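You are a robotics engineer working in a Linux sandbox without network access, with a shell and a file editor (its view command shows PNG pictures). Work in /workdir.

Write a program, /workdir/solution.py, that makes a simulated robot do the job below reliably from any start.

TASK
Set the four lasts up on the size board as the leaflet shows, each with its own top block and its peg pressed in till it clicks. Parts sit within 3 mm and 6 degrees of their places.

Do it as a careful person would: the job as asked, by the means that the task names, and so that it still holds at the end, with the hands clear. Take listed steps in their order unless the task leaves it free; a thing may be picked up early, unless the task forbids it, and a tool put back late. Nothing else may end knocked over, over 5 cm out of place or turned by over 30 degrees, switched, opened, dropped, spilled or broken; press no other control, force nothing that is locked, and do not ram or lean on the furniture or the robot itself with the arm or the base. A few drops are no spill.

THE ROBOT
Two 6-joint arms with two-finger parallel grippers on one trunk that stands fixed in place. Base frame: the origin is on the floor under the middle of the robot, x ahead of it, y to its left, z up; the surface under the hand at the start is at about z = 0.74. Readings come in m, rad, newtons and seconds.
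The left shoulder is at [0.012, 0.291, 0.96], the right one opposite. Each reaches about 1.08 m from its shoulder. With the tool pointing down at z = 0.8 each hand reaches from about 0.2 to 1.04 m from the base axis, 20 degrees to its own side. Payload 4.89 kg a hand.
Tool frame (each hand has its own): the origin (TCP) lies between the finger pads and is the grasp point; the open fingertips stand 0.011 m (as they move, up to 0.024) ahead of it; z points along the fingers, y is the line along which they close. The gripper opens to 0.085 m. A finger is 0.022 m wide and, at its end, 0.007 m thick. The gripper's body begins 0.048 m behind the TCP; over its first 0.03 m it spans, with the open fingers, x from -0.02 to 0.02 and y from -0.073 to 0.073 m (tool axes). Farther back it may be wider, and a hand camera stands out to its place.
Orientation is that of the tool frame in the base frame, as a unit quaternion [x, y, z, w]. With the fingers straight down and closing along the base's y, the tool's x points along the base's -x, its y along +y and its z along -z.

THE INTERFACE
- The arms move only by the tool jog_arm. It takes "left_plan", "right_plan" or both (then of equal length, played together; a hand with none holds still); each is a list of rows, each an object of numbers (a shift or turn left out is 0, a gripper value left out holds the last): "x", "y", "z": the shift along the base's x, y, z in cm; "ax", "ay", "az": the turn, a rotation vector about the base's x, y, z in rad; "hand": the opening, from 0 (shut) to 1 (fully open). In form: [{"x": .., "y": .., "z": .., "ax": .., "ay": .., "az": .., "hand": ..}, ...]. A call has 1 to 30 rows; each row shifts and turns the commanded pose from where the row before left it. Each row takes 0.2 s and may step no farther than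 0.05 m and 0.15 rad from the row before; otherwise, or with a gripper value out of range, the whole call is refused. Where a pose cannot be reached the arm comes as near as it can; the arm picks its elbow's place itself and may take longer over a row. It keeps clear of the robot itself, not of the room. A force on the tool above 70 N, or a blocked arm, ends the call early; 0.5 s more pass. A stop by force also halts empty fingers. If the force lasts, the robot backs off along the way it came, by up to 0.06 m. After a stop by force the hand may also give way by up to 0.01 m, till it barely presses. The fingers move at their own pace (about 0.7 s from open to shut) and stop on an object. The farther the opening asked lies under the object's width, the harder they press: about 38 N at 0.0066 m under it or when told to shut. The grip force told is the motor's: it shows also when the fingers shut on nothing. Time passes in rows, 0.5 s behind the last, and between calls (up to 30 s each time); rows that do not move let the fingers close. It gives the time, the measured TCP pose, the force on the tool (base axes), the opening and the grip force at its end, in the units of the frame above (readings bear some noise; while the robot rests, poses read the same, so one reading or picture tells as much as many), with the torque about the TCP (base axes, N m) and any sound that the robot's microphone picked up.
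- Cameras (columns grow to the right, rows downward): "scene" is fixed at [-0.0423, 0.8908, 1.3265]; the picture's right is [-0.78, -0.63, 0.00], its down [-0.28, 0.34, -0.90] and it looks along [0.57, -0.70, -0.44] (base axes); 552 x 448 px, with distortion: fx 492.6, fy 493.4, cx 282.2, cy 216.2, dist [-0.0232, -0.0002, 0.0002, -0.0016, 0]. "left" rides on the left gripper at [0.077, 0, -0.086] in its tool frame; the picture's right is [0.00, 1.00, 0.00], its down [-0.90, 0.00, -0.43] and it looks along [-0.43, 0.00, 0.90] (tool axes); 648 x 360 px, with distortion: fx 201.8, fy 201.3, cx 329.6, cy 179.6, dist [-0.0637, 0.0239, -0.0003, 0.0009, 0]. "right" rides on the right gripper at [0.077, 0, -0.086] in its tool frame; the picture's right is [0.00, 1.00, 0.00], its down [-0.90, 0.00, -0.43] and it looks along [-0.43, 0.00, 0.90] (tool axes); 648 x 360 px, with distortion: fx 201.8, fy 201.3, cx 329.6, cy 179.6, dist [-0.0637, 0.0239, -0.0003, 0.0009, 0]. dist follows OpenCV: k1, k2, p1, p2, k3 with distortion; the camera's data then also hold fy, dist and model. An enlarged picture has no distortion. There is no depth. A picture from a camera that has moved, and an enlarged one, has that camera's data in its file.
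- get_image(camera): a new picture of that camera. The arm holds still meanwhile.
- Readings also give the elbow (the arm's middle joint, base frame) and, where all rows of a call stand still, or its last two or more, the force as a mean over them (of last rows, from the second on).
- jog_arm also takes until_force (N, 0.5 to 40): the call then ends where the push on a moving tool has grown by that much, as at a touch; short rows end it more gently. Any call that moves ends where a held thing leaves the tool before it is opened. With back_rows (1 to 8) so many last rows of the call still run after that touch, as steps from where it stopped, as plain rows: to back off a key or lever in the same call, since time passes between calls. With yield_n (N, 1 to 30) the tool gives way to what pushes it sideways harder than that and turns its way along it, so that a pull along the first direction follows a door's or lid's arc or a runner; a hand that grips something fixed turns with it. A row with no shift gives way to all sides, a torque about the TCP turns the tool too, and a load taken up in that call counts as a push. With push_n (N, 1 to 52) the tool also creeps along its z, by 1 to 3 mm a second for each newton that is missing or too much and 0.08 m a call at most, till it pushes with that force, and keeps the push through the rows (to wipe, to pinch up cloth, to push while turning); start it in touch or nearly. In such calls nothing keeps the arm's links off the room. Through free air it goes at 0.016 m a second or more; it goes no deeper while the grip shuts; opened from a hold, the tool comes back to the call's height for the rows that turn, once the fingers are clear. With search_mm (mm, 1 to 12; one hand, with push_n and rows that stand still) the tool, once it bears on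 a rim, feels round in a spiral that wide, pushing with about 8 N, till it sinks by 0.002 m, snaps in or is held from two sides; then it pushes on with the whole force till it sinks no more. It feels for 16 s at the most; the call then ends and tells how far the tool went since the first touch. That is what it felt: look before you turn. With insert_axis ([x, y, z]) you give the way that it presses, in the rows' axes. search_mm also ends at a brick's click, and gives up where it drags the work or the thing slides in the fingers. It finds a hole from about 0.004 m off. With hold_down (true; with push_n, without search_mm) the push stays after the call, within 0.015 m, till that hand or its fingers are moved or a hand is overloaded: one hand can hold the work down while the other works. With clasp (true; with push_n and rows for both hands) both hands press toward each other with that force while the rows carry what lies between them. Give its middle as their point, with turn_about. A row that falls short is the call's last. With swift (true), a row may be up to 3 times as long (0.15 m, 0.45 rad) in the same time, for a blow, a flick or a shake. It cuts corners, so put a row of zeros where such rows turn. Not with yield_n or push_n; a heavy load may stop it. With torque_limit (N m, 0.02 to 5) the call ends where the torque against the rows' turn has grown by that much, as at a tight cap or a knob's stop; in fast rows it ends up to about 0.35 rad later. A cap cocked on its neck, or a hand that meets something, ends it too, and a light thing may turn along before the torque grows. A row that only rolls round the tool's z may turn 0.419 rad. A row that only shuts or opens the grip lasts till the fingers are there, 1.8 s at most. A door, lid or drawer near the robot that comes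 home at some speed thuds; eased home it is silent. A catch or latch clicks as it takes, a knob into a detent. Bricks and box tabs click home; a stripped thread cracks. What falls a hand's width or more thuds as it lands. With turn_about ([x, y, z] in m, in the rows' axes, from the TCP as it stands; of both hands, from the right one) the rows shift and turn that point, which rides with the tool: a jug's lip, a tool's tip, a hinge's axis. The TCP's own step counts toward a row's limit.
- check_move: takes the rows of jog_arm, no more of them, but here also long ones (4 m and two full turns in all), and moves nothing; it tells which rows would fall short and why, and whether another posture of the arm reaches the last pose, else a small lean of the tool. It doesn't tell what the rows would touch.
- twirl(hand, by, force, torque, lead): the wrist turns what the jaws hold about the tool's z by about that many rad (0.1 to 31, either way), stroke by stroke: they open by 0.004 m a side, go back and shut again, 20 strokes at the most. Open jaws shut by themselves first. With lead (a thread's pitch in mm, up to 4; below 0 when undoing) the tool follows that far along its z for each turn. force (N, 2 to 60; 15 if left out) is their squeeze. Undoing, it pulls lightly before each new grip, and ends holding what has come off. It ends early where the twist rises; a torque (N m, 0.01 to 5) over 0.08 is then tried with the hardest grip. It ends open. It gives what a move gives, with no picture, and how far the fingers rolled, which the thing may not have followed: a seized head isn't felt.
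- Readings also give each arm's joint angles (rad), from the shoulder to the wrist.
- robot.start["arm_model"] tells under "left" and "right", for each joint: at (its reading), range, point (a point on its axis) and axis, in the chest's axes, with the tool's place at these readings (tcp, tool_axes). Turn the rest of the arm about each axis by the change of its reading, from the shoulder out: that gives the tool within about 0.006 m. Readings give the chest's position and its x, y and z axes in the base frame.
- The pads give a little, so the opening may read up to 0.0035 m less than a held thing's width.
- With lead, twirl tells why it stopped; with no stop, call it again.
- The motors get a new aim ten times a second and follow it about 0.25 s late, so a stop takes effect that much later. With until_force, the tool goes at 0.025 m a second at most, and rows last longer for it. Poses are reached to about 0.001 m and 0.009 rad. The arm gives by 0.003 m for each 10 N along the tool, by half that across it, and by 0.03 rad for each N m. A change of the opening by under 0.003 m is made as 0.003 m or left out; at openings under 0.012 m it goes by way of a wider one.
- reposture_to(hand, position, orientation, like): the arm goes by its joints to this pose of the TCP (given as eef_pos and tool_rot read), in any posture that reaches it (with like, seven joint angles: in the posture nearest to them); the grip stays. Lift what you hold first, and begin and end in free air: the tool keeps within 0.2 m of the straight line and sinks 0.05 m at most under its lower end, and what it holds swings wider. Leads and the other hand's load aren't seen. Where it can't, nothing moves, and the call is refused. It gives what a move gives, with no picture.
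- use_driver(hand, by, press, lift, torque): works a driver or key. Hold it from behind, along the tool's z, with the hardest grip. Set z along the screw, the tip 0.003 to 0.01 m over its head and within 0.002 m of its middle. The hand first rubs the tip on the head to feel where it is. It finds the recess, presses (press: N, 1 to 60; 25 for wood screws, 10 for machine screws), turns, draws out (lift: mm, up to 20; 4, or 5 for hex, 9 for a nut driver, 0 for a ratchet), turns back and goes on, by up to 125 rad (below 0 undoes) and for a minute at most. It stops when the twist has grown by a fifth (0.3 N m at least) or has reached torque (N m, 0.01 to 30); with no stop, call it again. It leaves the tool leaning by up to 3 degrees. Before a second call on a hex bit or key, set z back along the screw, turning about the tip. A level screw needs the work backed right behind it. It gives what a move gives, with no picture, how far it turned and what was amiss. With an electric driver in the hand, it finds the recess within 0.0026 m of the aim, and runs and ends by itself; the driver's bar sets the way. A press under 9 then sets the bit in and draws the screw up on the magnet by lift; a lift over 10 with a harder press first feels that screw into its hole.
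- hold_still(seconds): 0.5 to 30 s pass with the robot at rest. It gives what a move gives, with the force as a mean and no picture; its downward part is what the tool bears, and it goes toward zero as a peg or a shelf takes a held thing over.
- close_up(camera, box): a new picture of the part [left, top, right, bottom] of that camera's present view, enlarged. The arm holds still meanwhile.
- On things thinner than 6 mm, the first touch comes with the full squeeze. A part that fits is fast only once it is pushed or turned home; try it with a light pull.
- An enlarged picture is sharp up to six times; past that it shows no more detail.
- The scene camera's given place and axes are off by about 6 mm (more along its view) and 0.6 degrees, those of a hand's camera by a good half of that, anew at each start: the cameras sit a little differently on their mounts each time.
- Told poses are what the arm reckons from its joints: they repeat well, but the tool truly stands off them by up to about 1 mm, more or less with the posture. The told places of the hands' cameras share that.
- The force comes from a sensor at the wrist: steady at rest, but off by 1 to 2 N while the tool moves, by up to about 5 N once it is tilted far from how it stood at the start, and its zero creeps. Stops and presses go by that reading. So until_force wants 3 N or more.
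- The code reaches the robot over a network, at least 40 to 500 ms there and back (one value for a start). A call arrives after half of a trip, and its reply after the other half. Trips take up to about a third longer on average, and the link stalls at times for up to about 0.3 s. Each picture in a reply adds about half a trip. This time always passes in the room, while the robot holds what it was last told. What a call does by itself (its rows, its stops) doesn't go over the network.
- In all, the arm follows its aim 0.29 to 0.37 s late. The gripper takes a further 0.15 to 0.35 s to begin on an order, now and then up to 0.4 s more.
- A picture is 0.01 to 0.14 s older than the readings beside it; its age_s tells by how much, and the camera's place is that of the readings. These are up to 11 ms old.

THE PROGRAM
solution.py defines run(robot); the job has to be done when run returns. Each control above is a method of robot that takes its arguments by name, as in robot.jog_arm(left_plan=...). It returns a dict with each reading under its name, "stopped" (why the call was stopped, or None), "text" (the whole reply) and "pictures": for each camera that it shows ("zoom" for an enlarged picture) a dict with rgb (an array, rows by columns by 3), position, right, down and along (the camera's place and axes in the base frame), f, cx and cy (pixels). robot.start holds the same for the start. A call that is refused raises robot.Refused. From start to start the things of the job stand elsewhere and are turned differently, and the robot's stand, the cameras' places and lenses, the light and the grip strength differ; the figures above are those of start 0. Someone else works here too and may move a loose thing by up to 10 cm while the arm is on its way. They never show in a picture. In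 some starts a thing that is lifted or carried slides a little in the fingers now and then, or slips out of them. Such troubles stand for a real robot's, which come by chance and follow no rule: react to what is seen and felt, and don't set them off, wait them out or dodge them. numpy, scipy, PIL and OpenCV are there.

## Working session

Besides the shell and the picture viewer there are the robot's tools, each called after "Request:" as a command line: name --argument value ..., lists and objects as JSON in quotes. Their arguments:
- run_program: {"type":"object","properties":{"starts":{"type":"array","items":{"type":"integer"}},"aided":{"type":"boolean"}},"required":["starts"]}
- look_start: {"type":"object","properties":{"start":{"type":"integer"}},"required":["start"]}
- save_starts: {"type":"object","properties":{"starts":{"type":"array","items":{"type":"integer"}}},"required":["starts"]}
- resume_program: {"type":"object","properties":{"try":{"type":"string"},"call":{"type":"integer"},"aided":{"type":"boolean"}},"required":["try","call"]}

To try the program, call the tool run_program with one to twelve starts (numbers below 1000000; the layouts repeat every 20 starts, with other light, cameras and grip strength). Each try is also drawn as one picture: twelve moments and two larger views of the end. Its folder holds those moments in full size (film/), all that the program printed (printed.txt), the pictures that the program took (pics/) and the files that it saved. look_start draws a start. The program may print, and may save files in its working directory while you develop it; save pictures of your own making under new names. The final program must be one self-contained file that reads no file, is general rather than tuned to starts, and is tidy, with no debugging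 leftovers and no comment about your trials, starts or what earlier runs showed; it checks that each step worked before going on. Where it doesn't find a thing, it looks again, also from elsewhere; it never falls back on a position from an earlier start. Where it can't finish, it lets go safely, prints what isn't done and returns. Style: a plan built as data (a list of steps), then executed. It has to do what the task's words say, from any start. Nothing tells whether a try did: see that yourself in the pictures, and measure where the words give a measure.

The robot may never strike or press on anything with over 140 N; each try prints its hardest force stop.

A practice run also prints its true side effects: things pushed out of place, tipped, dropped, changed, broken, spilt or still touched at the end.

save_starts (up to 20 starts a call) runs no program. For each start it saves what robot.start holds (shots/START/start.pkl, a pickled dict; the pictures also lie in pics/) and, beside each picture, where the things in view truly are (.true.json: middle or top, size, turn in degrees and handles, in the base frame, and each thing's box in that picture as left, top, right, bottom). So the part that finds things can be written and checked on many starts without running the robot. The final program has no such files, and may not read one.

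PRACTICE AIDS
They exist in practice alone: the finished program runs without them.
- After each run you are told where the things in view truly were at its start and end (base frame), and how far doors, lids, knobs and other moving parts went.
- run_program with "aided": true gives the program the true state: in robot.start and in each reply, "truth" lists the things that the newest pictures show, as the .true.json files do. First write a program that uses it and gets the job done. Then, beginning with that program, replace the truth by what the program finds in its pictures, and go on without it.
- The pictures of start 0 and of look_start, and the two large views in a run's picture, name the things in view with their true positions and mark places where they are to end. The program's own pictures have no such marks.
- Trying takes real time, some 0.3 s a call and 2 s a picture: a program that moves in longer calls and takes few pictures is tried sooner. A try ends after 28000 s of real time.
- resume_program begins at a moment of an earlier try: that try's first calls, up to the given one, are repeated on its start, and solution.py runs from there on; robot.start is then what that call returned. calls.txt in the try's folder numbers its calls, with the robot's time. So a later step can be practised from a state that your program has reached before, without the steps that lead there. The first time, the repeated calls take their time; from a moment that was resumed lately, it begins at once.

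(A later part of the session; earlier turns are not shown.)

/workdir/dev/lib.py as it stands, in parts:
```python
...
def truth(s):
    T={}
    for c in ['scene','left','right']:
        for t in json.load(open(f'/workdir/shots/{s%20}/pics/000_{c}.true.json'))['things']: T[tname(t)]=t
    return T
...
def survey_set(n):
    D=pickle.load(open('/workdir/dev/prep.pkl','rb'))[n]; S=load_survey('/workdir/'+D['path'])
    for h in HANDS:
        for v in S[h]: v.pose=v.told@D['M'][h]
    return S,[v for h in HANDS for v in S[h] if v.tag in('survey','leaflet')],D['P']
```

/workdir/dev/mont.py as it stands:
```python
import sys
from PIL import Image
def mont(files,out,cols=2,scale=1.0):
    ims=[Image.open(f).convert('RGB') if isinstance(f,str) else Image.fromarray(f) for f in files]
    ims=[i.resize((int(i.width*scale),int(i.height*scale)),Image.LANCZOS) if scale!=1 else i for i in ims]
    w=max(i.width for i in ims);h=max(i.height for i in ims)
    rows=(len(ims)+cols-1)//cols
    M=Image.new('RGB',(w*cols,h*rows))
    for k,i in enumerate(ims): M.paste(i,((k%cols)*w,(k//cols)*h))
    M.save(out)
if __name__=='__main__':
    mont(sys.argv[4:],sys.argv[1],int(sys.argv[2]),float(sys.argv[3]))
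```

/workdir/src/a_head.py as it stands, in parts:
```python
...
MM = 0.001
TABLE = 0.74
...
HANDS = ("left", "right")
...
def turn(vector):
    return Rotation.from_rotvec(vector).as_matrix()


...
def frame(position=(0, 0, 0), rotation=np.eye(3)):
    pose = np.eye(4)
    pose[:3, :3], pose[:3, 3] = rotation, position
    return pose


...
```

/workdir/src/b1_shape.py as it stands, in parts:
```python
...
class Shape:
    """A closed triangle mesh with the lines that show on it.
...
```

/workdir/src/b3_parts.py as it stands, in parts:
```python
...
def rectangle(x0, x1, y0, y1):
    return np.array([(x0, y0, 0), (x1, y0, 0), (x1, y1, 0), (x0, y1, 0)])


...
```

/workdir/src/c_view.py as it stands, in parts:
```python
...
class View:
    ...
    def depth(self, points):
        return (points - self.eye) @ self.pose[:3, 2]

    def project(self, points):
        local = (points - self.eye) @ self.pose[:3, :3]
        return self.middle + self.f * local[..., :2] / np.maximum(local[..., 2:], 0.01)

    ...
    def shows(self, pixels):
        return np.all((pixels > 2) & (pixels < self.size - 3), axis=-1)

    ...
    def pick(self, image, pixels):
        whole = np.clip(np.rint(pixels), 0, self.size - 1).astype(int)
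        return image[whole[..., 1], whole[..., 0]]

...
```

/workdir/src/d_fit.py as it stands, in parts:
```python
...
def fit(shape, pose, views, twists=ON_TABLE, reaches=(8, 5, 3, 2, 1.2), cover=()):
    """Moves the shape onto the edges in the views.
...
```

```bash
cd /workdir && cat src/c_view.py src/d_fit.py
```

```text
# ---------------------------------------------------------------- pictures

TABLE_COLOUR = np.array([100, 84.5, 73])


def soft(value, threshold, width):
    return np.clip((value - threshold) / width + 0.5, 0, 1)


def colour_balance(view):
    """The gains that give the bare table, which fills the upper part of a wide view, its own colour."""
    width, height = view.size
    return TABLE_COLOUR / np.median(view.rgb[:height // 2, width // 8:-width // 8], axis=(0, 1))


class View:
    """An undistorted picture with its camera's pose, and maps (cues) of what its pixels show."""

    def __init__(self, picture, mount=np.eye(4), balance=(1, 1, 1)):
        axes = np.stack([picture[key] for key in ("right", "down", "along")], axis=1)
        self.told = frame(picture["position"], Rotation.from_matrix(axes).as_matrix())
        self.pose = self.told @ mount
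        self.f, self.middle = picture["f"], np.array([picture["cx"], picture["cy"]])
        self.rgb = cv2.GaussianBlur(picture["rgb"].astype(np.float32), (0, 0), 0.7)
        self.size = np.array(self.rgb.shape[1::-1])
        self.balance = np.float32(balance)
        self.tool, self.fingers = np.eye(4), ()
        self.cues = {}

    @property
    def eye(self):
        return self.pose[:3, 3]

    def depth(self, points):
        return (points - self.eye) @ self.pose[:3, 2]

    def project(self, points):
        local = (points - self.eye) @ self.pose[:3, :3]
        return self.middle + self.f * local[..., :2] / np.maximum(local[..., 2:], 0.01)

    def on_plane(self, pixels, height):
        flat = (np.asarray(pixels) - self.middle) / self.f
        rays = flat @ self.pose[:3, :2].T + self.pose[:3, 2]
        return self.eye + rays * (height - self.eye[2]) / np.minimum(rays[..., 2:], -0.05)

    def shows(self, pixels):
        return np.all((pixels > 2) & (pixels < self.size - 3), axis=-1)

    def behind_hand(self, points):
        back = inverse(self.tool)
        eye = place(back, self.eye)
        rays = place(back, points) - eye + 1e-9
        hidden = np.zeros(len(points), bool)
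        for low, high in self.fingers:
            near, far = np.sort([(low - MM - eye) / rays, (high + MM - eye) / rays], axis=0)
            hidden |= (near.max(axis=1) < np.minimum(far.min(axis=1), 1)) & (far.min(axis=1) > 0)
        return hidden

    def pick(self, image, pixels):
        whole = np.clip(np.rint(pixels), 0, self.size - 1).astype(int)
        return image[whole[..., 1], whole[..., 0]]

    def sample(self, image, pixels):
        return cv2.remap(image, np.float32(pixels), None, cv2.INTER_LINEAR, borderMode=cv2.BORDER_REPLICATE)

    def patches(self, name):
        """The connected patches in which a cue is strong: the middle and the number of pixels of each."""
        _, _, stats, middles = cv2.connectedComponentsWithStats(np.uint8(self.cue(name) > 0.5))
        return [patch for patch in zip(middles[1:], stats[1:, cv2.CC_STAT_AREA]) if patch[1] >= 12]

    def cue(self, name):
        if not self.cues:
            r, g, b = np.moveaxis(np.log(self.rgb * self.balance + 6), 2, 0)
            light = (r + g + b) / 3
            spread = np.maximum(np.maximum(r, g), b) - np.minimum(np.minimum(r, g), b)
            self.cues = {
                "light": light * 1.5,
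                "green": soft(np.minimum(g - r, g - b), 0.13, 0.2),
                "red": soft(np.minimum(r - g, r - b), 0.62, 0.25),
                "blue": soft(np.minimum(b - r, (b - g) * 1.5), 0.35, 0.25),
                "yellow": soft(g - b, 0.72, 0.25) * soft(r - g, -0.08, 0.1) * soft(g - r, -0.42, 0.1),
                "white": soft(-spread, -0.15, 0.1) * soft(light, 4.6, 0.3),
                "steel": soft(-spread, -0.19, 0.1),
                "wood": soft(g - b, 0.24, 0.1) * soft(r - g, 0.05, 0.1),
            }
        return self.cues[name]

    def outline(self, shape, pose, spacing):
        """The shape's visible lines: points, their pixels, outward normals in the picture, cues."""
        eye = place(inverse(pose), self.eye)
        edge, fraction = shape.rim(eye, spacing)
        start, end = np.moveaxis(shape.points[shape.edges[edge]], 1, 0)
        points, tangents = start + fraction[:, None] * (end - start), unit(end - start)
        cues = shape.paints[shape.own_face[edge]]
        outward = unit(np.cross(eye - points, tangents))
        keep = shape.rimmed & ~shape.hides(eye, points - 0.7 * MM * outward + 3 * (points - eye), 0)
        points, tangents, cues = points[keep], tangents[keep], cues[keep]
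        if shape.marks:
            spots, along, normals, names = shape.marks
            keep = (np.einsum("ij,ij->i", normals, unit(eye - spots)) > 0.2) & ~shape.hides(eye, spots)
            points, tangents, cues = (np.concatenate(pair) for pair in (
                (points, spots[keep]), (tangents, along[keep]), (cues, names[keep])))
        pixels = self.project(place(pose, points))
        run = unit(self.project(place(pose, points + MM * tangents)) - pixels)
        return points, pixels, np.stack([-run[:, 1], run[:, 0]], axis=1), cues

    def trace(self, pixels, normals, cues, reach):
        """For each pixel, how far along its normal the cue's edge lies (nan where there is none)."""
        steps = np.arange(-int(reach) - 4, int(reach) + 5)
        lines = pixels[:, None] + steps[None, :, None] * normals[:, None]
        colours = self.sample(self.rgb, lines)
        fall = np.zeros((len(pixels), len(steps) - 6))
        for name in set(cues):
            rows = cues == name
            if name in ("any", "steel", "white", "wood"):
                logs = np.log(colours[rows] + 10)
                fall[rows] = 2.5 * np.abs(logs[:, 1:-5] + logs[:, 2:-4] - logs[:, 4:-2] - logs[:, 5:-1]).max(axis=2) / 2
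            else:
                value = self.sample(self.cue(name), lines[rows])
                fall[rows] = (value[:, :-6] + value[:, 1:-5] + value[:, 2:-4]
                              - value[:, 4:-2] - value[:, 5:-1] - value[:, 6:]) / 3
        peak = (fall[:, 1:-1] >= fall[:, :-2]) & (fall[:, 1:-1] >= fall[:, 2:])
        merit = np.minimum(fall[:, 1:-1], 1) * peak * (1 - 0.5 * (steps[4:-4] / (reach + 1)) ** 2)
        best, rows = merit.argmax(axis=1) + 4, np.arange(len(pixels))
        around = colours[rows[:, None], best[:, None] + np.arange(-3, 4)]
        change = around[:, 0] - around[:, -1]
        share = np.einsum("nkc,nc->nk", around - around[:, -1:], change) / ((change ** 2).sum(axis=1)[:, None] + 1)
        offset = steps[best] + np.clip(share, 0, 1).sum(axis=1) - 3.5
        found = (merit.max(axis=1) > 0.3) & self.shows(pixels + offset[:, None] * normals)
        return np.where(found, offset, np.nan)


# ---------------------------------------------------------------- fitting shapes to pictures

Edges = namedtuple("Edges", "points misses slopes seen pixel")
Fit = namedtuple("Fit", "pose score seen")


def freedom(shifts, turns, axes=np.eye(3)):
    """The twists that a fit may use: how far a thing may lie off along and about each of the axes."""
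    return np.block([[np.diag(shifts) @ axes.T, np.zeros((3, 3))], [np.zeros((3, 3)), np.diag(turns) @ axes.T]])


ON_TABLE = freedom((0.03, 0.03, 0), (0, 0, 0.5))
ANY_WAY = freedom((0.03, 0.03, 3 * MM), (0.1, 0.1, 0.5))


def in_sight(view, points, cover):
    """Which of the points the view shows; cover: things that may stand in the way."""
    seen = view.shows(view.project(points)) & ~view.behind_hand(points)
    for thing in cover:
        back = inverse(thing.pose)
        eye, local = place(back, view.eye), place(back, points)
        near = seen & (np.linalg.norm(np.cross(unit(local - eye), thing.shape.centre - eye), axis=1) < thing.shape.radius)
        if near.any():
            seen[near] = ~thing.shape.hides(eye, local[near])
    return seen


def match_edges(view, shape, pose, reach, cover=()):
    """Pairs the shape's lines with the picture's edges within reach."""
    pixel = max(view.depth(place(pose, shape.centre)), 0.05) / view.f
    points, pixels, normals, cues = view.outline(shape, pose, max(3 * pixel, shape.radius / 28))
    points = place(pose, points)
    keep = in_sight(view, points, cover)
    points, pixels, normals, cues = points[keep], pixels[keep], normals[keep], cues[keep]
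    offsets = view.trace(pixels, normals, cues, max(reach / pixel, 2)) if keep.any() else np.zeros(0)
    slant = np.einsum("ij,ij->i", normals, pixels - view.middle) / view.f
    slopes = normals @ view.pose[:3, :2].T - slant[:, None] * view.pose[:3, 2]
    return Edges(points, offsets * view.depth(points) / view.f, slopes, keep.mean() if len(keep) else 0, pixel)


def robust_solve(jacobian, misses, scale, so_far):
    """The step, in units of the prior, that best closes the misses; outliers count little."""
    step = np.zeros(jacobian.shape[1])
    for width in (2 * scale, scale, scale, 0.6 * scale):
        weights = (1 + ((misses - jacobian @ step) / width) ** 2) ** -1.5 / (0.3 * MM) ** 2 * min(1, 60 / len(misses))
        weighted = jacobian.T * weights
        step = np.linalg.solve(weighted @ jacobian + np.eye(len(step)), weighted @ misses - so_far)
    return step


def fit(shape, pose, views, twists=ON_TABLE, reaches=(8, 5, 3, 2, 1.2), cover=()):
    """Moves the shape onto the edges in the views.

    score: the share of its lines in sight that lie on one; seen: how many whole outlines' worth were in sight.
    """
    so_far = np.zeros(len(twists))
    for reach in MM * np.array(reaches):
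        centre = place(pose, shape.centre)
        matches = [match_edges(view, shape, pose, reach, cover) for view in views]
        points, misses, slopes = (np.concatenate([match[k] for match in matches]) for k in range(3))
        found = ~np.isnan(misses)
        if found.sum() < 8:
            return Fit(pose, 0.0, 0.0)
        pixel = max(match.pixel for match in matches)
        jacobian = np.c_[slopes, np.cross(points - centre, slopes)][found] @ twists.T
        step = robust_solve(jacobian, misses[found], max(reach / 2, pixel), so_far)
        so_far += step
        twist = step @ twists
        pose = shifted(turned(pose, twist[3:], centre), twist[:3])
    close = np.abs(misses[found] - jacobian @ step) < max(0.7 * MM, 1.2 * pixel)
    return Fit(pose, close.sum() / len(misses), sum(match.seen for match in matches))


def calibrate(shape, pose, views):
    """From views of a fixed shape: its pose, and the camera's true pose in its told one."""
    mount, so_far = np.eye(4), np.zeros(12)
    spread = np.r_[0.03, 0.03, 0, 0, 0, 0.2, 3 * [6 * MM], 3 * [0.01]]
    for reach in MM * np.array([12, 10, 6, 4, 2, 1.5, 1.5]):
        centre, rows, misses, expected = place(pose, shape.centre), [], [], 0
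        for view in views:
            view.pose = view.told @ mount
            edges = match_edges(view, shape, pose, reach)
            found = ~np.isnan(edges.misses)
            points, slopes, axes = edges.points[found], edges.slopes[found], view.pose[:3, :3]
            rows.append(np.c_[slopes, np.cross(points - centre, slopes),
                              -slopes @ axes, -np.cross(points - view.eye, slopes) @ axes] * spread)
            misses.append(edges.misses[found])
            expected += len(found)
        misses = np.concatenate(misses)
        if len(misses) < 100:
            return Fit(pose, 0.0, 0.0), mount
        step = robust_solve(np.vstack(rows), misses, max(reach / 2, MM), so_far)
        so_far += step
        step = step * spread
        pose = shifted(turned(pose, step[3:6], centre), step[:3])
        mount = mount @ frame(step[6:9], turn(step[9:]))
    return Fit(pose, np.sum(np.abs(misses) < 1.2 * MM) / expected, 1.0), mount




def guesses(view, shape, paint, rest, cover=()):
    """Likely poses of a shape at rest, from the patches of one of its paints: (likeness, pose) each."""
    spins = frame(), *(frame(rotation=turn(angle * Z)) for angle in np.radians(np.arange(5, 360, 5)))
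    poses = np.array(spins) @ rest
    skins, normals = (np.einsum("yij,nj->yni", poses[:, :3, :3], vectors)
                      for vectors in (shape.skin, shape.normals[shape.skin_face]))
    skins += poses[:, None, :3, 3]
    paints = shape.paints[shape.skin_face]
    height = skins[0, paints == paint, 2].mean()

    def footprint(origins, name):
        """Where the skin points of one paint fall in the picture, and how many pixels each covers."""
        points = skins[:, paints == name] + origins[:, None]
        facing = np.maximum(np.einsum("ynd,ynd->yn", normals[:, paints == name], view.eye - points), 1e-6)
        return view.project(points), facing * view.f ** 2 / np.abs(view.depth(points)) ** 3 * shape.areas.sum() / len(paints)

    found = []
    for middle, count in view.patches(paint):
        spot = view.on_plane(middle, height)
        origins = (spot - skins[:, paints == paint].mean(axis=1)) * (1, 1, 0)
        pixels, areas = footprint(origins, paint)
        if not areas.sum(axis=1).min() / 4 < count < 2 * areas.sum(axis=1).max() or not in_sight(view, spot[None], cover)[0]:
            continue
        for _ in range(2):
            origins += spot - view.on_plane(np.einsum("yn,ynd->yd", areas, pixels) / areas.sum(axis=1)[:, None], height)
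            pixels, areas = footprint(origins, paint)
        likeness = np.ones(len(poses))
        for name in set(paints):
            pixels, areas = footprint(origins, name)
            covered = (np.where(view.shows(pixels), view.pick(view.cue(name), pixels), 0.4) * areas).sum(axis=1)
            likeness *= covered / (areas.sum(axis=1) + (name == paint) * np.maximum(count - covered, 0))
        peaks = np.flatnonzero((likeness >= np.roll(likeness, 1)) & (likeness > np.roll(likeness, -1)))
        found += [(likeness[k], shifted(poses[k], origins[k])) for k in peaks[np.argsort(-likeness[peaks])][:4]]
    return found
```

```bash
cd /workdir && cat src/e_arm.py dev/x2.py dev/lib.py dev/det.py
```

```text
# ---------------------------------------------------------------- one arm

class Setback(Exception):
    """Something did not go as planned; the step is to be looked at and tried again."""


ROLL_LIMIT, STRETCH_LIMIT = 2.9, 0.985
ROW_SHIFT, ROW_TURN, MOST_ROWS = 0.045, 0.14, 30


class Arm:
    """An arm with its hand and hand camera: where it is, what it can reach, and its plain moves."""

    def __init__(self, robot, side):
        self.robot, self.side, self.outward = robot, side, 1 if side == "left" else -1
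        model = robot.start["arm_model"][side]
        joints, across = np.add(model["point"], robot.start["chest position"]), np.array(model["axis"][1])
        self.base, self.offset = joints[0], (joints[6] - joints[0]) @ across
        self.span = np.linalg.norm(np.cross(np.diff(joints[[1, 3, 4]], axis=0), across), axis=1).sum()
        self.wrist_link = abs((joints[6] - joints[5]) @ model["axis"][5])
        self.tool_link = abs(np.subtract(model["tcp"], model["point"][5]) @ model["axis"][6])
        self.note(robot.start)
        self.wide = View(robot.start["pictures"][side])
        self.lens_readings = [inverse(self.pose) @ self.wide.told]
        self.mount, self.balance = np.eye(4), colour_balance(self.wide)

    def note(self, reply):
        self.reply = reply
        self.pose = frame(reply[self.side + "_eef_pos"], Rotation.from_quat(reply[self.side + "_tool_rot"]).as_matrix())
        self.opening = max(reply[self.side + "_opening"], 0)
        self.force = np.array(reply.get(self.side + "_mean force", reply[self.side + "_contact_force"]))

    # reach

    def wrist(self, position, axis):
        """The wrist's centre, the direction of the link that leads to it, and the elbow's axis."""
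        centre = position - self.tool_link * axis
        out = (centre - self.base)[:2]
        azimuth = heading(out) - np.arcsin(np.clip(self.offset / np.linalg.norm(out), -1, 1))
        across = np.array([-np.sin(azimuth), np.cos(azimuth), 0])
        return centre, unit(np.cross(axis, across)), across

    def wrist_corners(self, pose):
        centre, ahead, across = self.wrist(pose[:3, 3], pose[:3, 2])
        return centre - self.wrist_link * ahead - np.outer([0, 0.5, 1], self.offset * across)

    def roll(self, pose):
        ahead = self.wrist(pose[:3, 3], pose[:3, 2])[1]
        return np.arctan2(-ahead @ pose[:3, 1], -ahead @ pose[:3, 0])

    def rolled(self, position, axis, roll):
        ahead = self.wrist(position, axis)[1]
        x = -np.cos(roll) * ahead - np.sin(roll) * np.cross(ahead, axis)
        return frame(position, np.stack([x, np.cross(axis, x), axis], axis=1))

    def stretch(self, pose):
        return np.linalg.norm(self.wrist_corners(pose)[-1] - self.base) / self.span

    def reaches(self, pose):
        return 0.25 < self.stretch(pose) < STRETCH_LIMIT and abs(self.roll(pose)) < ROLL_LIMIT and pose[2, 2] < -0.4

    def line(self, start, end, shift=ROW_SHIFT):
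        """Poses from start (left out) to end, a row apart, with the wrist rolling within its range."""
        rolls, count = (self.roll(start), self.roll(end)), 0
        while True:
            count += 1 + count // 6
            poses = [self.rolled(start[:3, 3] * (1 - part) + end[:3, 3] * part,
                                 unit(start[:3, 2] * (1 - part) + end[:3, 2] * part),
                                 rolls[0] * (1 - part) + rolls[1] * part) for part in np.linspace(0, 1, count + 1)]
            steps = np.array([difference(a, b) for a, b in zip(poses, poses[1:])])
            if np.all(np.linalg.norm(steps.reshape(-1, 2, 3), axis=2) <= (shift, ROW_TURN)):
                return poses[1:]

    # moves

    def jog(self, rows, **options):
        """Plays the rows; tells whether something stopped the hand."""
        for first in range(0, len(rows), MOST_ROWS):
            self.note(self.robot.jog_arm(**{self.side + "_plan": rows[first:first + MOST_ROWS]}, **options))
            if self.reply["stopped"]:
                return True
        return False

    def rows(self, poses):
        steps = [difference(a, b) * (100, 100, 100, 1, 1, 1) for a, b in zip([self.pose] + poses, poses)]
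        return [dict(zip(("x", "y", "z", "ax", "ay", "az"), step.tolist())) for step in steps]

    def go(self, *waypoints, shift=ROW_SHIFT):
        """Through free air by way of the waypoints, resting for a row at each."""
        poses = []
        for start, end in zip((self.pose,) + waypoints, waypoints):
            poses += self.line(start, end, shift) + [end]
        for _ in range(2):
            if self.jog(self.rows(poses)):
                break
            miss = difference(self.pose, waypoints[-1])
            if np.linalg.norm(miss[:3]) < 2.5 * MM and np.linalg.norm(miss[3:]) < 0.025:
                return
            if np.linalg.norm(miss[:3]) > 0.03:
                break
            poses = self.line(self.pose, waypoints[-1], shift)
        raise Setback(f"the {self.side} hand did not get where it was sent ({self.reply['stopped']})")

    def feel(self, end, force, shift=5 * MM):
        """Slowly toward end; tells whether the hand touched something on the way."""
        return self.jog(self.rows(self.line(self.pose, end, shift)), until_force=force)

    def open_to(self, opening):
        self.jog([{"hand": float(np.clip(opening / FULL_OPENING, 0, 1))}])

    # camera

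    @property
    def lens(self):
        """The camera's told pose in the tool frame, as the mean of the readings."""
        readings = np.array(self.lens_readings)
        return frame(readings[:, :3, 3].mean(axis=0), Rotation.from_matrix(readings[:, :3, :3]).mean().as_matrix())

    def viewpoint(self, target, distance, bearing, lean=0.0):
        """The pose that shows the target clear of the fingers; the camera is on the side opposite to bearing."""
        tool = frame(rotation=turn(bearing * Z) @ turn(-lean * Y) @ DOWN)
        camera = tool @ self.lens
        return shifted(tool, target - camera[:3, 3] - distance * camera[:3, :3] @ unit(np.array([0, -0.3, 1])))

    def picture(self, points):
        """An enlarged picture of the part of the view that holds the points."""
        self.wide.pose = self.pose @ self.lens @ self.mount
        pixels = np.clip(self.wide.project(points), 0, self.wide.size)
        low, high = pixels.min(axis=0), pixels.max(axis=0)
        half = self.wide.size * np.clip(((high - low) / self.wide.size).max(), 1 / 6, 1) / 2
        middle = np.clip((low + high) / 2, half, self.wide.size - half)
        reply = self.robot.close_up(camera=self.side, box=np.r_[middle - half, middle + half].round(1).tolist())
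        view = View(reply["pictures"]["zoom"], self.mount, self.balance)
        self.lens_readings.append(inverse(self.pose) @ view.told)
        self.pose = view.tool = view.told @ inverse(self.lens)
        view.fingers = finger_boxes(self.opening)
        return view
import pickle,time
REC=[]
_pic=Arm.picture
def picture(self,points,tag=''):
    v=_pic(self,points); REC.append(dict(tag=tag,side=self.side,pic=dict(rgb=np.uint8(np.clip(v.raw,0,255)),position=v.told[:3,3],right=v.told[:3,0],down=v.told[:3,1],along=v.told[:3,2],f=v.f,cx=v.middle[0],cy=v.middle[1]),tool=v.tool,opening=self.opening)); return v
Arm.picture=picture
_vi=View.__init__
def vi(self,picture,*a): _vi(self,picture,*a); self.raw=picture['rgb']
View.__init__=vi
_go=Arm.go
def go(self,*w,**k):
    p0=self.pose
    try: _go(self,*w,**k)
    except Setback:
        print('FAIL from',p0[:3,3],self.roll(p0),'to',w[-1][:3,3],w[-1][:3,2],self.roll(w[-1]),self.stretch(w[-1]),'miss',difference(self.pose,w[-1]),self.reply[self.side+'_joint angles'],self.reply['text'][-500:])
        print(self.robot.check_move(**{self.side+'_plan':self.rows(self.line(self.pose,w[-1]))[:30]})['text'][:900])
Arm.go=go
def area(c,hx,hy): return np.array([(c[0]+a*hx,c[1]+b*hy,TABLE) for a in (-1,1) for b in (-1,1)])
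def run(robot):
    np.set_printoptions(suppress=True,precision=4,linewidth=200)
    arms=[Arm(robot,h) for h in HANDS]; B=board_shape()
    def park(a): a.go(frame((0.33,0.55*a.outward,1.08),DOWN))
    park(arms[1]); board=None
    for a in arms:
        T=np.array([0.58,0.03,TABLE]); a.go(a.viewpoint(T,0.44,0,0.14))
        v=a.picture(area(T,0.3,0.6),'first'); a.balance=colour_balance(v); v.balance=np.float32(a.balance)
        px=v.patches('wood')[0]; (cx,cy),size,ang=cv2.minAreaRect(np.float32(v.on_plane(px,TABLE+BOARD_SIZE[2])[:,:2]))
        fits=[]
        for k in range(4):
            R=turn(Z*(np.radians(ang)+k*np.pi/2)); fits.append(fit(B,frame(np.r_[cx,cy,TABLE]-R[:,0]*BOARD_SIZE[0]/2,R),[v],reaches=(20,12,8,5,3)))
        f=max(fits,key=lambda f:f.score); print('seed %.2f %.2f'%(f.score,f.seen),end=' ')
        C=place(f.pose,B.centre); views=[]
        for roll,d,l in [(-2.3,0.33,0.25),(-0.8,0.24,0),(0.8,0.33,0.25),(2.3,0.24,0)]:
            az=heading(a.wrist(C,-Z)[1]); P=a.viewpoint(C,d,az+roll,l)
            while not a.reaches(P): P=shifted(P,-0.01*a.wrist(C,-Z)[1])
            a.go(P); views.append(a.picture(place(f.pose,B.points),'cal'))
        f,a.mount=calibrate(B,f.pose,views); print('%.2f'%f.score,f.pose[:2,3],(a.mount[:3,3]*1000).round(1))
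        a.go(shifted(a.pose,Z*(1.05-a.pose[2,3])))
        if a.side=='left':
            T=C+[0.3,0,0.1]; a.go(a.viewpoint(T,0.5,0,0.9)); a.picture(area(T,0.3,0.6),'leaflet')
        for x,l in ((0.9,0.3),(0.68,0.14),(0.46,0.14)):
            T=np.array([x,C[1]*0.5+0.37*a.outward,TABLE]); a.go(a.viewpoint(T,0.43,0,l)); a.picture(area(T,0.17,0.3),'survey')
        park(a)
    pickle.dump(REC,open('log.pkl','wb'))
import glob,sys,pickle,time
sys.path.insert(0,'/workdir/dev')
from mont import mont
for _f in sorted(glob.glob('/workdir/src/*.py')): exec(compile(open(_f).read(),_f,'exec'))
np.set_printoptions(suppress=True,linewidth=200,precision=4)
def draw(view,items,gain=None,im=None):
    if im is None:
        im=view.rgb; im=np.clip(im*(gain or 110/np.median(im.max(2))*0.9),0,255).astype(np.uint8)
    for shape,pose in items:
        e=match_edges(view,shape,pose,1.5*MM)
        for p,q in zip(view.project(e.points),e.misses):
            cv2.circle(im,(int(p[0]*8),int(p[1]*8)),8,(255,0,255) if np.isnan(q) else (255,255,0) if abs(q)<max(0.7*MM,1.2*e.pixel) else (255,0,0),-1,cv2.LINE_AA,3)
    return im
import json
def start_views(s,cams=('left','right')):
    d=pickle.load(open(f'/workdir/shots/{s}/start.pkl','rb')); out=[]
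    for h in cams:
        p=dict(d['pictures'][h]); K=np.array([[p['f'],0,p['cx']],[0,p['fy'],p['cy']],[0,0,1]]); K2=np.array([[p['f']*.96,0,p['cx']],[0,p['f']*.96,p['cy']],[0,0,1]])
        p['rgb']=cv2.undistort(p['rgb'],K,np.array(p['dist']),None,K2); p['f']*=.96
        v=View(p)
        if h!='scene': v.tool=frame(d[h+'_eef_pos'],Rotation.from_quat(d[h+'_tool_rot']).as_matrix()); v.fingers=finger_boxes(0.085)
        out.append(v)
    return out
def truth(s):
    T={}
    for c in ['scene','left','right']:
        for t in json.load(open(f'/workdir/shots/{s%20}/pics/000_{c}.true.json'))['things']: T[tname(t)]=t
    return T
def tname(t):
    n=t['name']
    if 'peg' in n: return {60:'red',63:'yellow',66:'blue',69:'white'}[round(t['size'][2]*1000)]+' peg'
    if 'leaflet' in n: return 'leaflet'
    return n.split('-')[0]+(' last' if 'toed' in n else ' block')
class FakeRobot:
    def __init__(s,n): s.start=pickle.load(open(f'/workdir/shots/{n%20}/start.pkl','rb'))
def load_survey(path):
    L=pickle.load(open(path,'rb')); out={}
    for h in HANDS:
        R=[l for l in L if l['side']==h]; bal=colour_balance(View(R[0]['pic']))
        for l in R:
            v=l['v']=View(l['pic'],np.eye(4),bal); v.tool=l['tool']; v.fingers=finger_boxes(l['opening']); v.tag=l['tag']; v.side=h
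        out[h]=[l['v'] for l in R]
    return out
def board_seed(v,B):
    px=v.patches('wood')[0]; (cx,cy),size,ang=cv2.minAreaRect(np.float32(v.on_plane(px,TABLE+BOARD_SIZE[2])[:,:2])); fits=[]
    for k in range(4):
        R=turn(Z*(np.radians(ang)+k*np.pi/2)); fits.append(fit(B,frame(np.r_[cx,cy,TABLE]-R[:,0]*BOARD_SIZE[0]/2,R),[v],reaches=(20,12,8,5,3)))
    return max(fits,key=lambda f:f.score)
def board_seed(v,B):
    G=sorted(guesses(v,B,'wood',frame(TABLE*Z)),key=lambda g:-g[0])[:4]
    return max([fit(B,p,[v],reaches=(25,15,10,6,4,3)) for _,p in G],key=lambda f:f.score)
class Th:
    def __init__(s,name,shape,paint,rests): s.name,s.shape,s.paint,s.rests,s.pose=name,shape,paint,rests,None
def all_things():
    up=frame(TABLE*Z); T=[Th('leaflet',leaflet_shape(),'white',[up])]
    T+=[Th(c+' last',last_shape(c),c,[up]) for c in COLOURS]
    T+=[Th('holder',holder_shape(),'wood',[up]) for _ in 'ab']
    T+=[Th(c+' block',block_shape(c),c,[frame((TABLE-SCALE[c]*SEAT)*Z)]) for c in COLOURS]
    for c in COLOURS:
        L=shaft_length(c); sh=peg_shape(c); R=turn(Y*(np.pi/2-np.arctan2(HEAD_RADIUS-SHAFT_RADIUS,L-3.5*MM)))
        T.append(Th(c+' peg',sh,c,[frame((TABLE+HOLDER_FLOOR+L)*Z),frame((TABLE-(sh.points@R.T)[:,2].min())*Z,R)]))
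    return T
def true_err(t,pose,tr):
    P=t.shape.points; mid=place(pose,(P.min(0)+P.max(0))/2); d=np.linalg.norm(mid-tr['centre'])*1000
    if 'peg' in t.name: return d,0
    return d,np.degrees(wrap(heading(pose[:3,0])-np.radians(tr['yaw']+(90 if t.name=='leaflet' else 0))))
def survey_set(n):
    D=pickle.load(open('/workdir/dev/prep.pkl','rb'))[n]; S=load_survey('/workdir/'+D['path'])
    for h in HANDS:
        for v in S[h]: v.pose=v.told@D['M'][h]
    return S,[v for h in HANDS for v in S[h] if v.tag in('survey','leaflet')],D['P']
exec(open('dev/lib.py').read())
import re
B=board_shape()
for p in sorted(glob.glob('runs/0[01][0189]_*/log.pkl'),key=lambda p:p[14:16]):
    n=int(p[14:16]); 
    if len(sys.argv)>1 and str(n) not in sys.argv[1:]: continue
    t0=time.time(); S=load_survey(p); TR=truth(n); o=[]
    for h in HANDS:
        f=board_seed(S[h][0],B); f,m=calibrate(B,f.pose,[v for v in S[h] if v.tag=='cal'])
        for v in S[h]: v.pose=v.told@m
        if f.score<0.95: o.append('BOARD %.2f'%f.score)
    V=[v for h in HANDS for v in S[h] if v.tag in('survey','leaflet')]; known=[]; t1=time.time()
    for t in all_things():
        G=sorted([g for v in V for r in t.rests for g in guesses(v,t.shape,t.paint,r,known)],key=lambda g:-g[0]); F=[]; tried=[]
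        for like,pose in G:
            if len(F)>=10: break
            if any(np.abs(place(pose,t.shape.points)-place(q,t.shape.points)).max()<t.shape.radius/4 for q in tried): continue
            tried.append(pose); vs=[v for v in V if v.shows(v.project(place(pose,t.shape.points))).mean()>0.3 and v.depth(pose[:3,3])>0]
            if not vs: continue
            r=t.shape.radius/MM
            f=fit(t.shape,pose,vs,reaches=np.geomspace(r/6,2,5),cover=known); F.append((f,like))
        if not F: o.append(t.name+' NONE'); continue
        f,like=max(F,key=lambda f:f[0].score); t.pose=f.pose; known.append(t)
        same=lambda q: np.linalg.norm(place(q,t.shape.centre)-place(f.pose,t.shape.centre))<0.004 and ('peg' in t.name or 'hold' in t.name or abs(rotvec(q@inverse(f.pose))[2])<0.1)
        rival=max([g.score for g,_ in F if not same(g.pose)],default=0)
        e=true_err(t,f.pose,TR[t.name]) if t.name in TR else (0,0)
        o.append('%s %d/%d'%(t.name[0]+t.name.split()[-1][0].upper(),f.score*100,rival*100)+(' ERR%.0f,%.0f'%e if e[0]>2.5 or abs(e[1])>2 else '')+(' seen%.1f'%f.seen if f.seen<0.8 else ''))
    print(n,'%.1fs'%(time.time()-t1),' '.join(o),flush=True)
    if len(sys.argv)==2: mont([draw(v,[(t.shape,t.pose) for t in known if v.depth(t.pose[:3,3])>0]) for v in V],'pics/a.png',3)
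```

```bash
cd /workdir && sed -i 's/soft(light, 4.6, 0.3),/soft(light, 4.95, 0.2),/' src/c_view.py && (python3 dev/det.py 20 21 22 23 24 25 26 27 28 29 > /tmp/d1.txt & python3 dev/det.py 30 31 32 33 34 35 36 37 38 39 > /tmp/d2.txt; wait); cat /tmp/d1.txt /tmp/d2.txt
```

```text
20 8.6s lL 45/31 ERR3,-0 wL 96/16 bL 91/9 yL 91/13 rL 95/14 hH 88/65 hH 65/18 wB 92/39 bB 96/25 yB 93/31 rB 86/29 wP 88/32 seen0.6 bP 91/43 yP 83/41 rP 94/39
21 7.5s lL 32/31 ERR130,-90 wL 90/12 bL 94/18 yL 85/17 rL 90/11 hH 74/74 hH 74/31 wB 80/33 bB 82/25 yB 83/32 rB 94/37 wP 78/35 bP 93/36 yP 91/22 rP 95/42
22 7.6s lL 40/30 wL 93/15 bL 82/16 yL 93/21 rL 80/15 hH 67/66 hH 66/32 wB 82/29 bB 88/29 yB 93/19 rB 78/26 wP 90/36 bP 95/43 yP 78/30 rP 92/52
23 8.5s BOARD 0.00 lL 35/28 ERR131,92 wL 66/24 bL 83/13 yL 68/8 ERR3,1 rL 70/27 hH 83/49 hH 43/29 wB 91/29 bB 49/21 ERR6,3 yB 96/31 rB 43/28 ERR3,1 wP 63/52 ERR556,0 bP 31/30 ERR455,0 yP 77/34 rP 52/39 ERR3,0
24 9.2s lL 29/21 ERR126,94 wL 90/21 bL 81/14 yL 93/12 rL 94/9 hH 86/73 hH 73/29 wB 96/31 bB 95/35 yB 88/34 rB 85/26 wP 91/43 bP 30/28 ERR466,0 yP 97/35 rP 100/53
25 8.1s lL 40/28 wL 91/19 bL 95/8 yL 79/6 rL 92/12 hH 77/60 hH 60/24 wB 96/27 bB 91/33 yB 73/34 rB 95/32 wP 87/65 ERR3,0 bP 93/44 yP 84/53 rP 88/41 ERR3,0
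26 7.1s lL 49/38 ERR3,0 wL 94/15 bL 93/10 yL 92/16 rL 93/20 hH 69/65 hH 65/37 wB 94/29 bB 89/39 yB 90/30 rB 91/32 wP 96/44 seen0.6 bP 93/36 yP 100/41 rP 92/44
27 7.0s lL 35/32 ERR3,0 wL 93/31 bL 96/14 yL 95/15 rL 92/20 hH 69/54 hH 54/39 wB 92/27 bB 90/32 yB 89/29 rB 85/40 wP 92/36 bP 93/42 yP 97/45 rP 93/39
28 7.3s lL 25/22 wL 88/18 bL 94/13 yL 92/16 rL 94/15 hH 71/70 hH 70/36 wB 85/23 bB 97/39 yB 86/32 rB 77/48 ERR1,5 seen0.6 wP 85/64 bP 27/24 ERR408,0 yP 95/34 rP 91/43
29 7.1s lL 50/33 wL 96/22 bL 93/18 yL 88/12 rL 87/17 hH 71/65 hH 65/37 wB 86/38 bB 85/34 yB 93/29 rB 94/35 wP 86/43 bP 90/27 yP 87/38 rP 85/57
30 7.5s lL 47/24 ERR6,0 wL 90/23 bL 82/13 yL 84/22 rL 90/14 hH 84/72 hH 72/21 wB 86/26 bB 93/28 yB 77/33 rB 97/35 wP 91/62 bP 96/32 yP 86/36 ERR3,0 rP 100/41
31 7.4s lL 32/23 ERR3,0 wL 89/12 bL 80/12 yL 88/13 rL 82/13 hH 76/58 hH 58/26 wB 66/31 bB 86/40 yB 96/26 rB 73/26 ERR2,-2 wP 86/48 bP 95/40 seen0.6 yP 80/71 rP 95/47
32 6.7s lL 27/25 ERR7,4 wL 93/12 bL 91/10 yL 86/18 rL 91/15 hH 64/61 hH 61/28 wB 83/30 bB 81/40 yB 89/27 rB 94/39 wP 81/50 bP 91/38 yP 92/52 rP 89/39
33 8.5s lL 40/28 wL 86/16 bL 94/11 yL 86/14 rL 85/14 hH 90/72 hH 72/39 wB 84/22 bB 80/18 yB 80/31 rB 74/26 wP 94/43 bP 91/27 seen0.5 yP 91/33 rP 90/45
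34 8.5s lL 30/26 ERR130,87 wL 94/13 bL 94/16 yL 90/14 rL 88/14 hH 73/60 hH 60/33 wB 89/29 bB 91/40 yB 95/26 rB 85/35 wP 83/58 bP 26/25 ERR467,0 yP 97/24 rP 98/38
35 8.6s lL 45/26 wL 94/15 bL 84/18 yL 90/5 rL 91/21 hH 88/66 hH 66/23 wB 74/23 bB 92/26 yB 95/27 rB 94/31 wP 90/62 bP 100/25 seen0.6 yP 94/36 rP 91/37
36 7.4s lL 43/30 wL 89/23 bL 92/14 yL 92/26 rL 91/16 hH 71/62 hH 62/37 wB 85/55 bB 78/25 yB 82/33 rB 88/34 wP 95/43 seen0.6 bP 95/31 yP 98/44 rP 79/47
37 6.8s lL 36/27 ERR4,0 wL 88/18 bL 90/28 yL 89/9 ERR3,-1 rL 91/15 hH 67/57 hH 57/41 wB 84/36 bB 88/37 ERR3,-1 yB 90/24 rB 92/35 ERR3,-1 wP 87/63 bP 95/40 yP 89/52 rP 95/47
38 6.4s lL 47/30 wL 93/2 bL 93/11 yL 91/17 rL 94/21 hH 80/63 hH 63/26 wB 89/38 bB 98/35 yB 88/29 rB 92/25 wP 26/0 ERR792,0 bP 91/35 yP 100/31 rP 94/41
39 7.6s lL 43/29 ERR4,-0 wL 93/27 bL 90/16 yL 92/17 rL 79/15 hH 87/75 hH 75/26 wB 88/38 bB 93/38 yB 87/30 rB 88/33 wP 84/45 seen0.6 bP 87/22 yP 72/39 rP 98/33
```

View /workdir/start0/pics/000_scene.png

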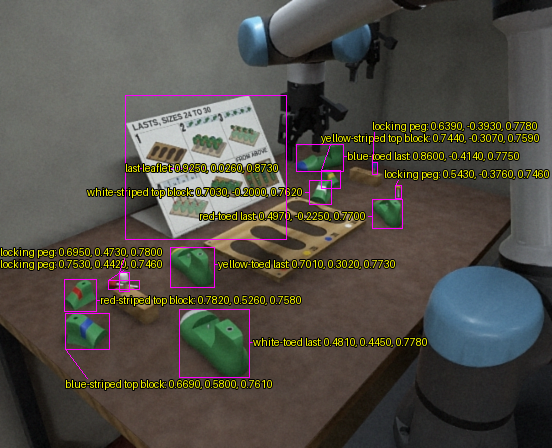

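```bash
cd /workdir && python3 dev/det.py 24 && python3 - <<'E'
exec(open('dev/lib.py').read())
for n in range(20):
    t=truth(n)['leaflet']; print(n,t['centre'],t['yaw'],t['size'],end=' | ')
    if n%2: print()
E
```

```text
24 6.8s lL 29/21 ERR126,94 wL 90/21 bL 81/14 yL 93/12 rL 94/9 hH 86/73 hH 73/29 wB 96/31 bB 95/35 yB 88/34 rB 85/26 wP 91/43 bP 30/28 ERR466,0 yP 97/35 rP 100/53
0 [0.925, 0.026, 0.873] -92.0 [0.42, 0.193, 0.265] | 1 [0.837, -0.07, 0.873] -87.0 [0.42, 0.193, 0.265] | 
2 [0.855, -0.002, 0.873] -89.0 [0.42, 0.193, 0.265] | 3 [0.872, 0.073, 0.873] -90.0 [0.42, 0.193, 0.265] | 
4 [0.876, 0.1, 0.873] -90.0 [0.42, 0.193, 0.265] | 5 [0.869, 0.053, 0.873] -93.0 [0.42, 0.193, 0.265] | 
6 [0.904, -0.06, 0.873] -87.0 [0.42, 0.193, 0.265] | 7 [0.844, -0.008, 0.873] -90.0 [0.42, 0.193, 0.265] | Traceback (most recent call last):
  File "<stdin>", line 3, in <module>
KeyError: 'leaflet'
```

View /workdir/pics/a.png

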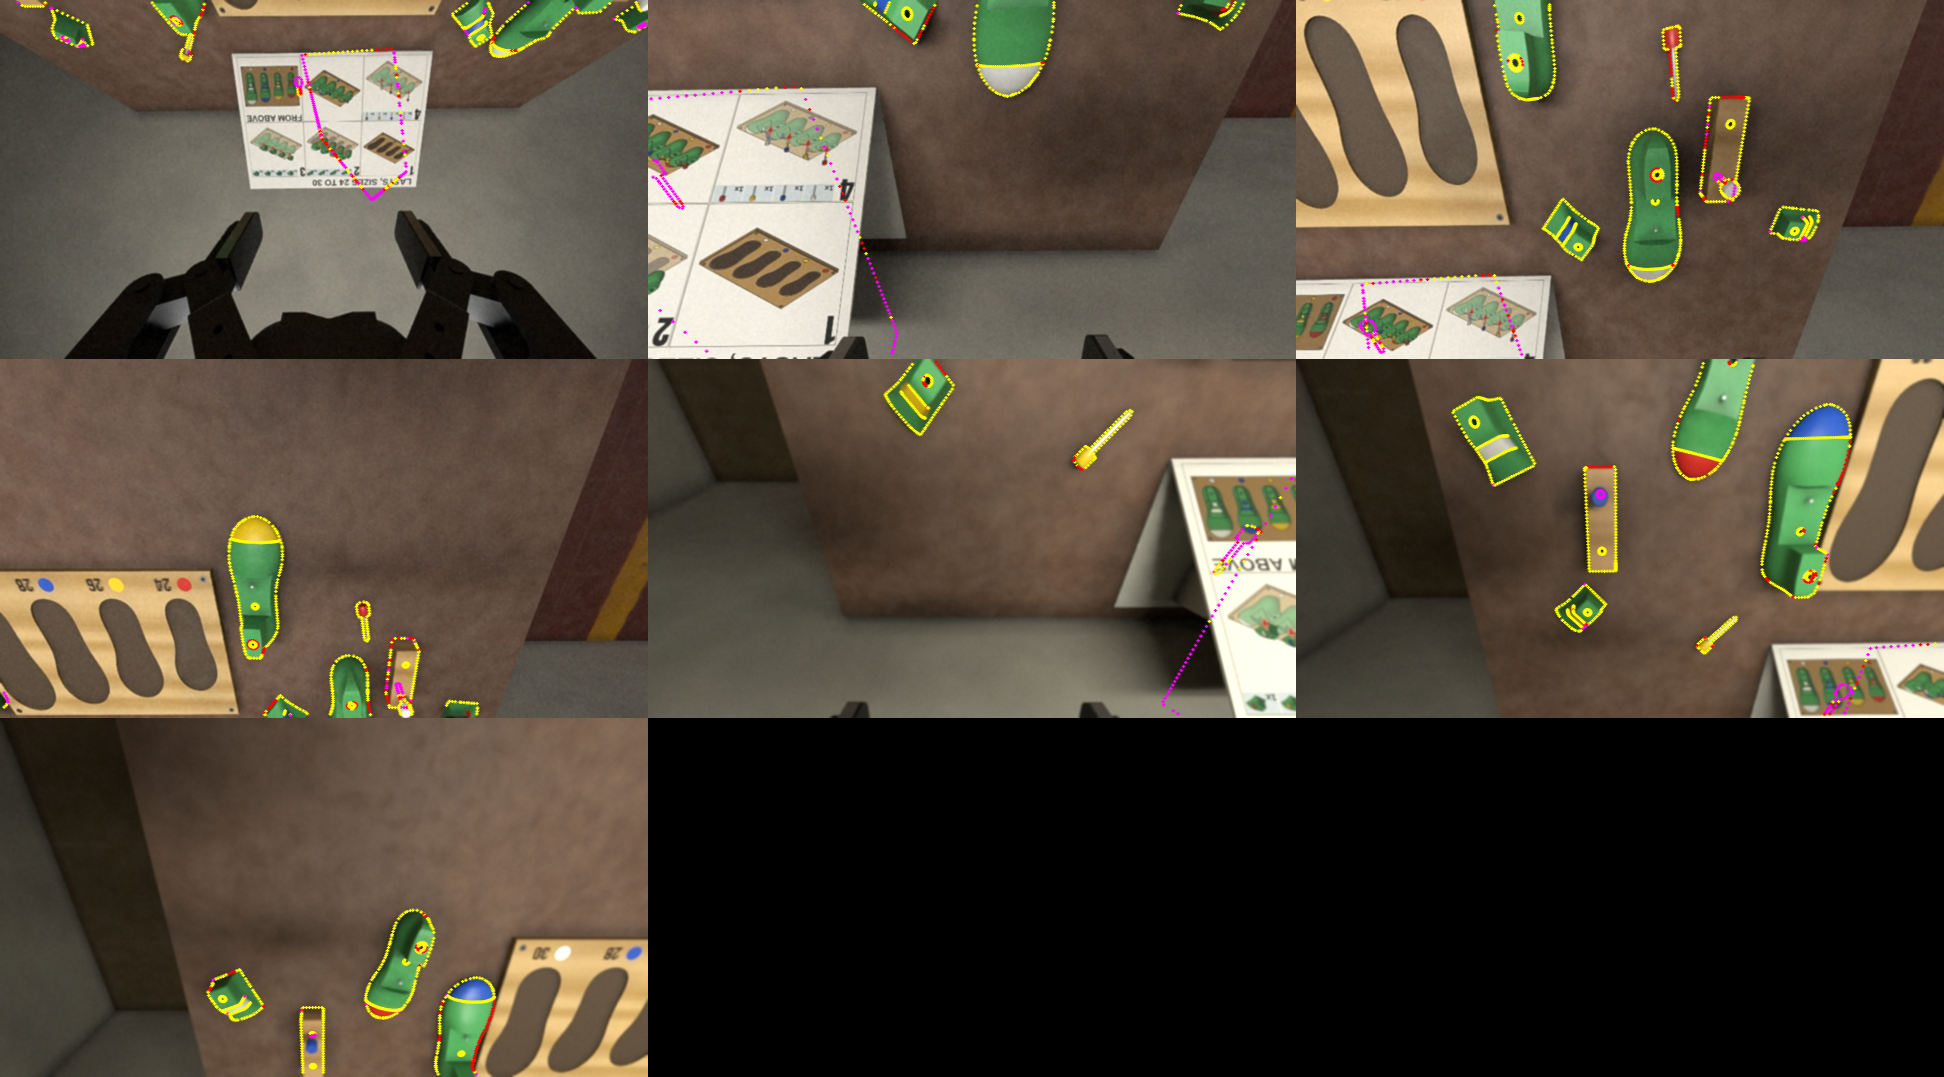

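```bash
cd /workdir && cat > /tmp/lf.py <<'E'
exec(open('dev/lib.py').read())
def sheet(run,height,width=0.42):
    rings=[rectangle(p*run,p*run+MM,-width/2,width/2)+p*height*Z for p in np.linspace(0,1,25)]
    return Shape([(rings,24*['white'])])
ims=[]
for n in (20,24,27,32):
    S,V,P=survey_set(n); tr=truth(n)['leaflet']; R=turn(Z*np.radians(tr['yaw']+90)); p0=frame(np.r_[tr['centre'][:2],TABLE]-R[:,0]*0.0965,R)
    vs=[v for v in V if v.tag=='leaflet']
    best=[]
    for run in (0.13,0.14,0.15,0.16,0.17,0.18,0.193):
        f=fit(sheet(run,0.265),p0,V,reaches=(12,8,5,3)); best.append('%.2f:%.2f'%(run,f.score))
    print(n,P[:2,3],*best)
    # top-down mosaic
    xs,ys=np.meshgrid(np.arange(1.4,0.1,-0.003),np.arange(0.95,-0.95,-0.003),indexing='ij'); G=np.stack([xs,ys,0*xs+TABLE],-1); im=np.zeros(xs.shape+(3,)); c=np.zeros(xs.shape)
    for v in V+[S[h][0] for h in HANDS]:
        px=v.project(G); ok=v.shows(px)&(v.depth(G)>0.05)&(c==0); im[ok]=(v.pick(v.rgb,px)*v.balance)[ok]; c+=ok
    im=np.clip(im*1.3,0,255).astype(np.uint8)
    for x in np.arange(0.2,1.4,0.1): cv2.putText(im,'%.1f-'%x,(0,int((1.4-x)/0.003)+4),0,0.4,(255,255,0))
    for y in np.arange(-0.8,0.9,0.2): cv2.putText(im,'|%.1f'%y,(int((0.95-y)/0.003)-2,425),0,0.4,(255,255,0))
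    ims.append(im)
mont(ims,'pics/a.png',2)
E
python3 /tmp/lf.py
```

```text
Traceback (most recent call last):
  File "/tmp/lf.py", line 12, in <module>
    print(n,P[:2,3],*best)
            ~^^^^^^
KeyError: (slice(None, 2, None), 3)
```

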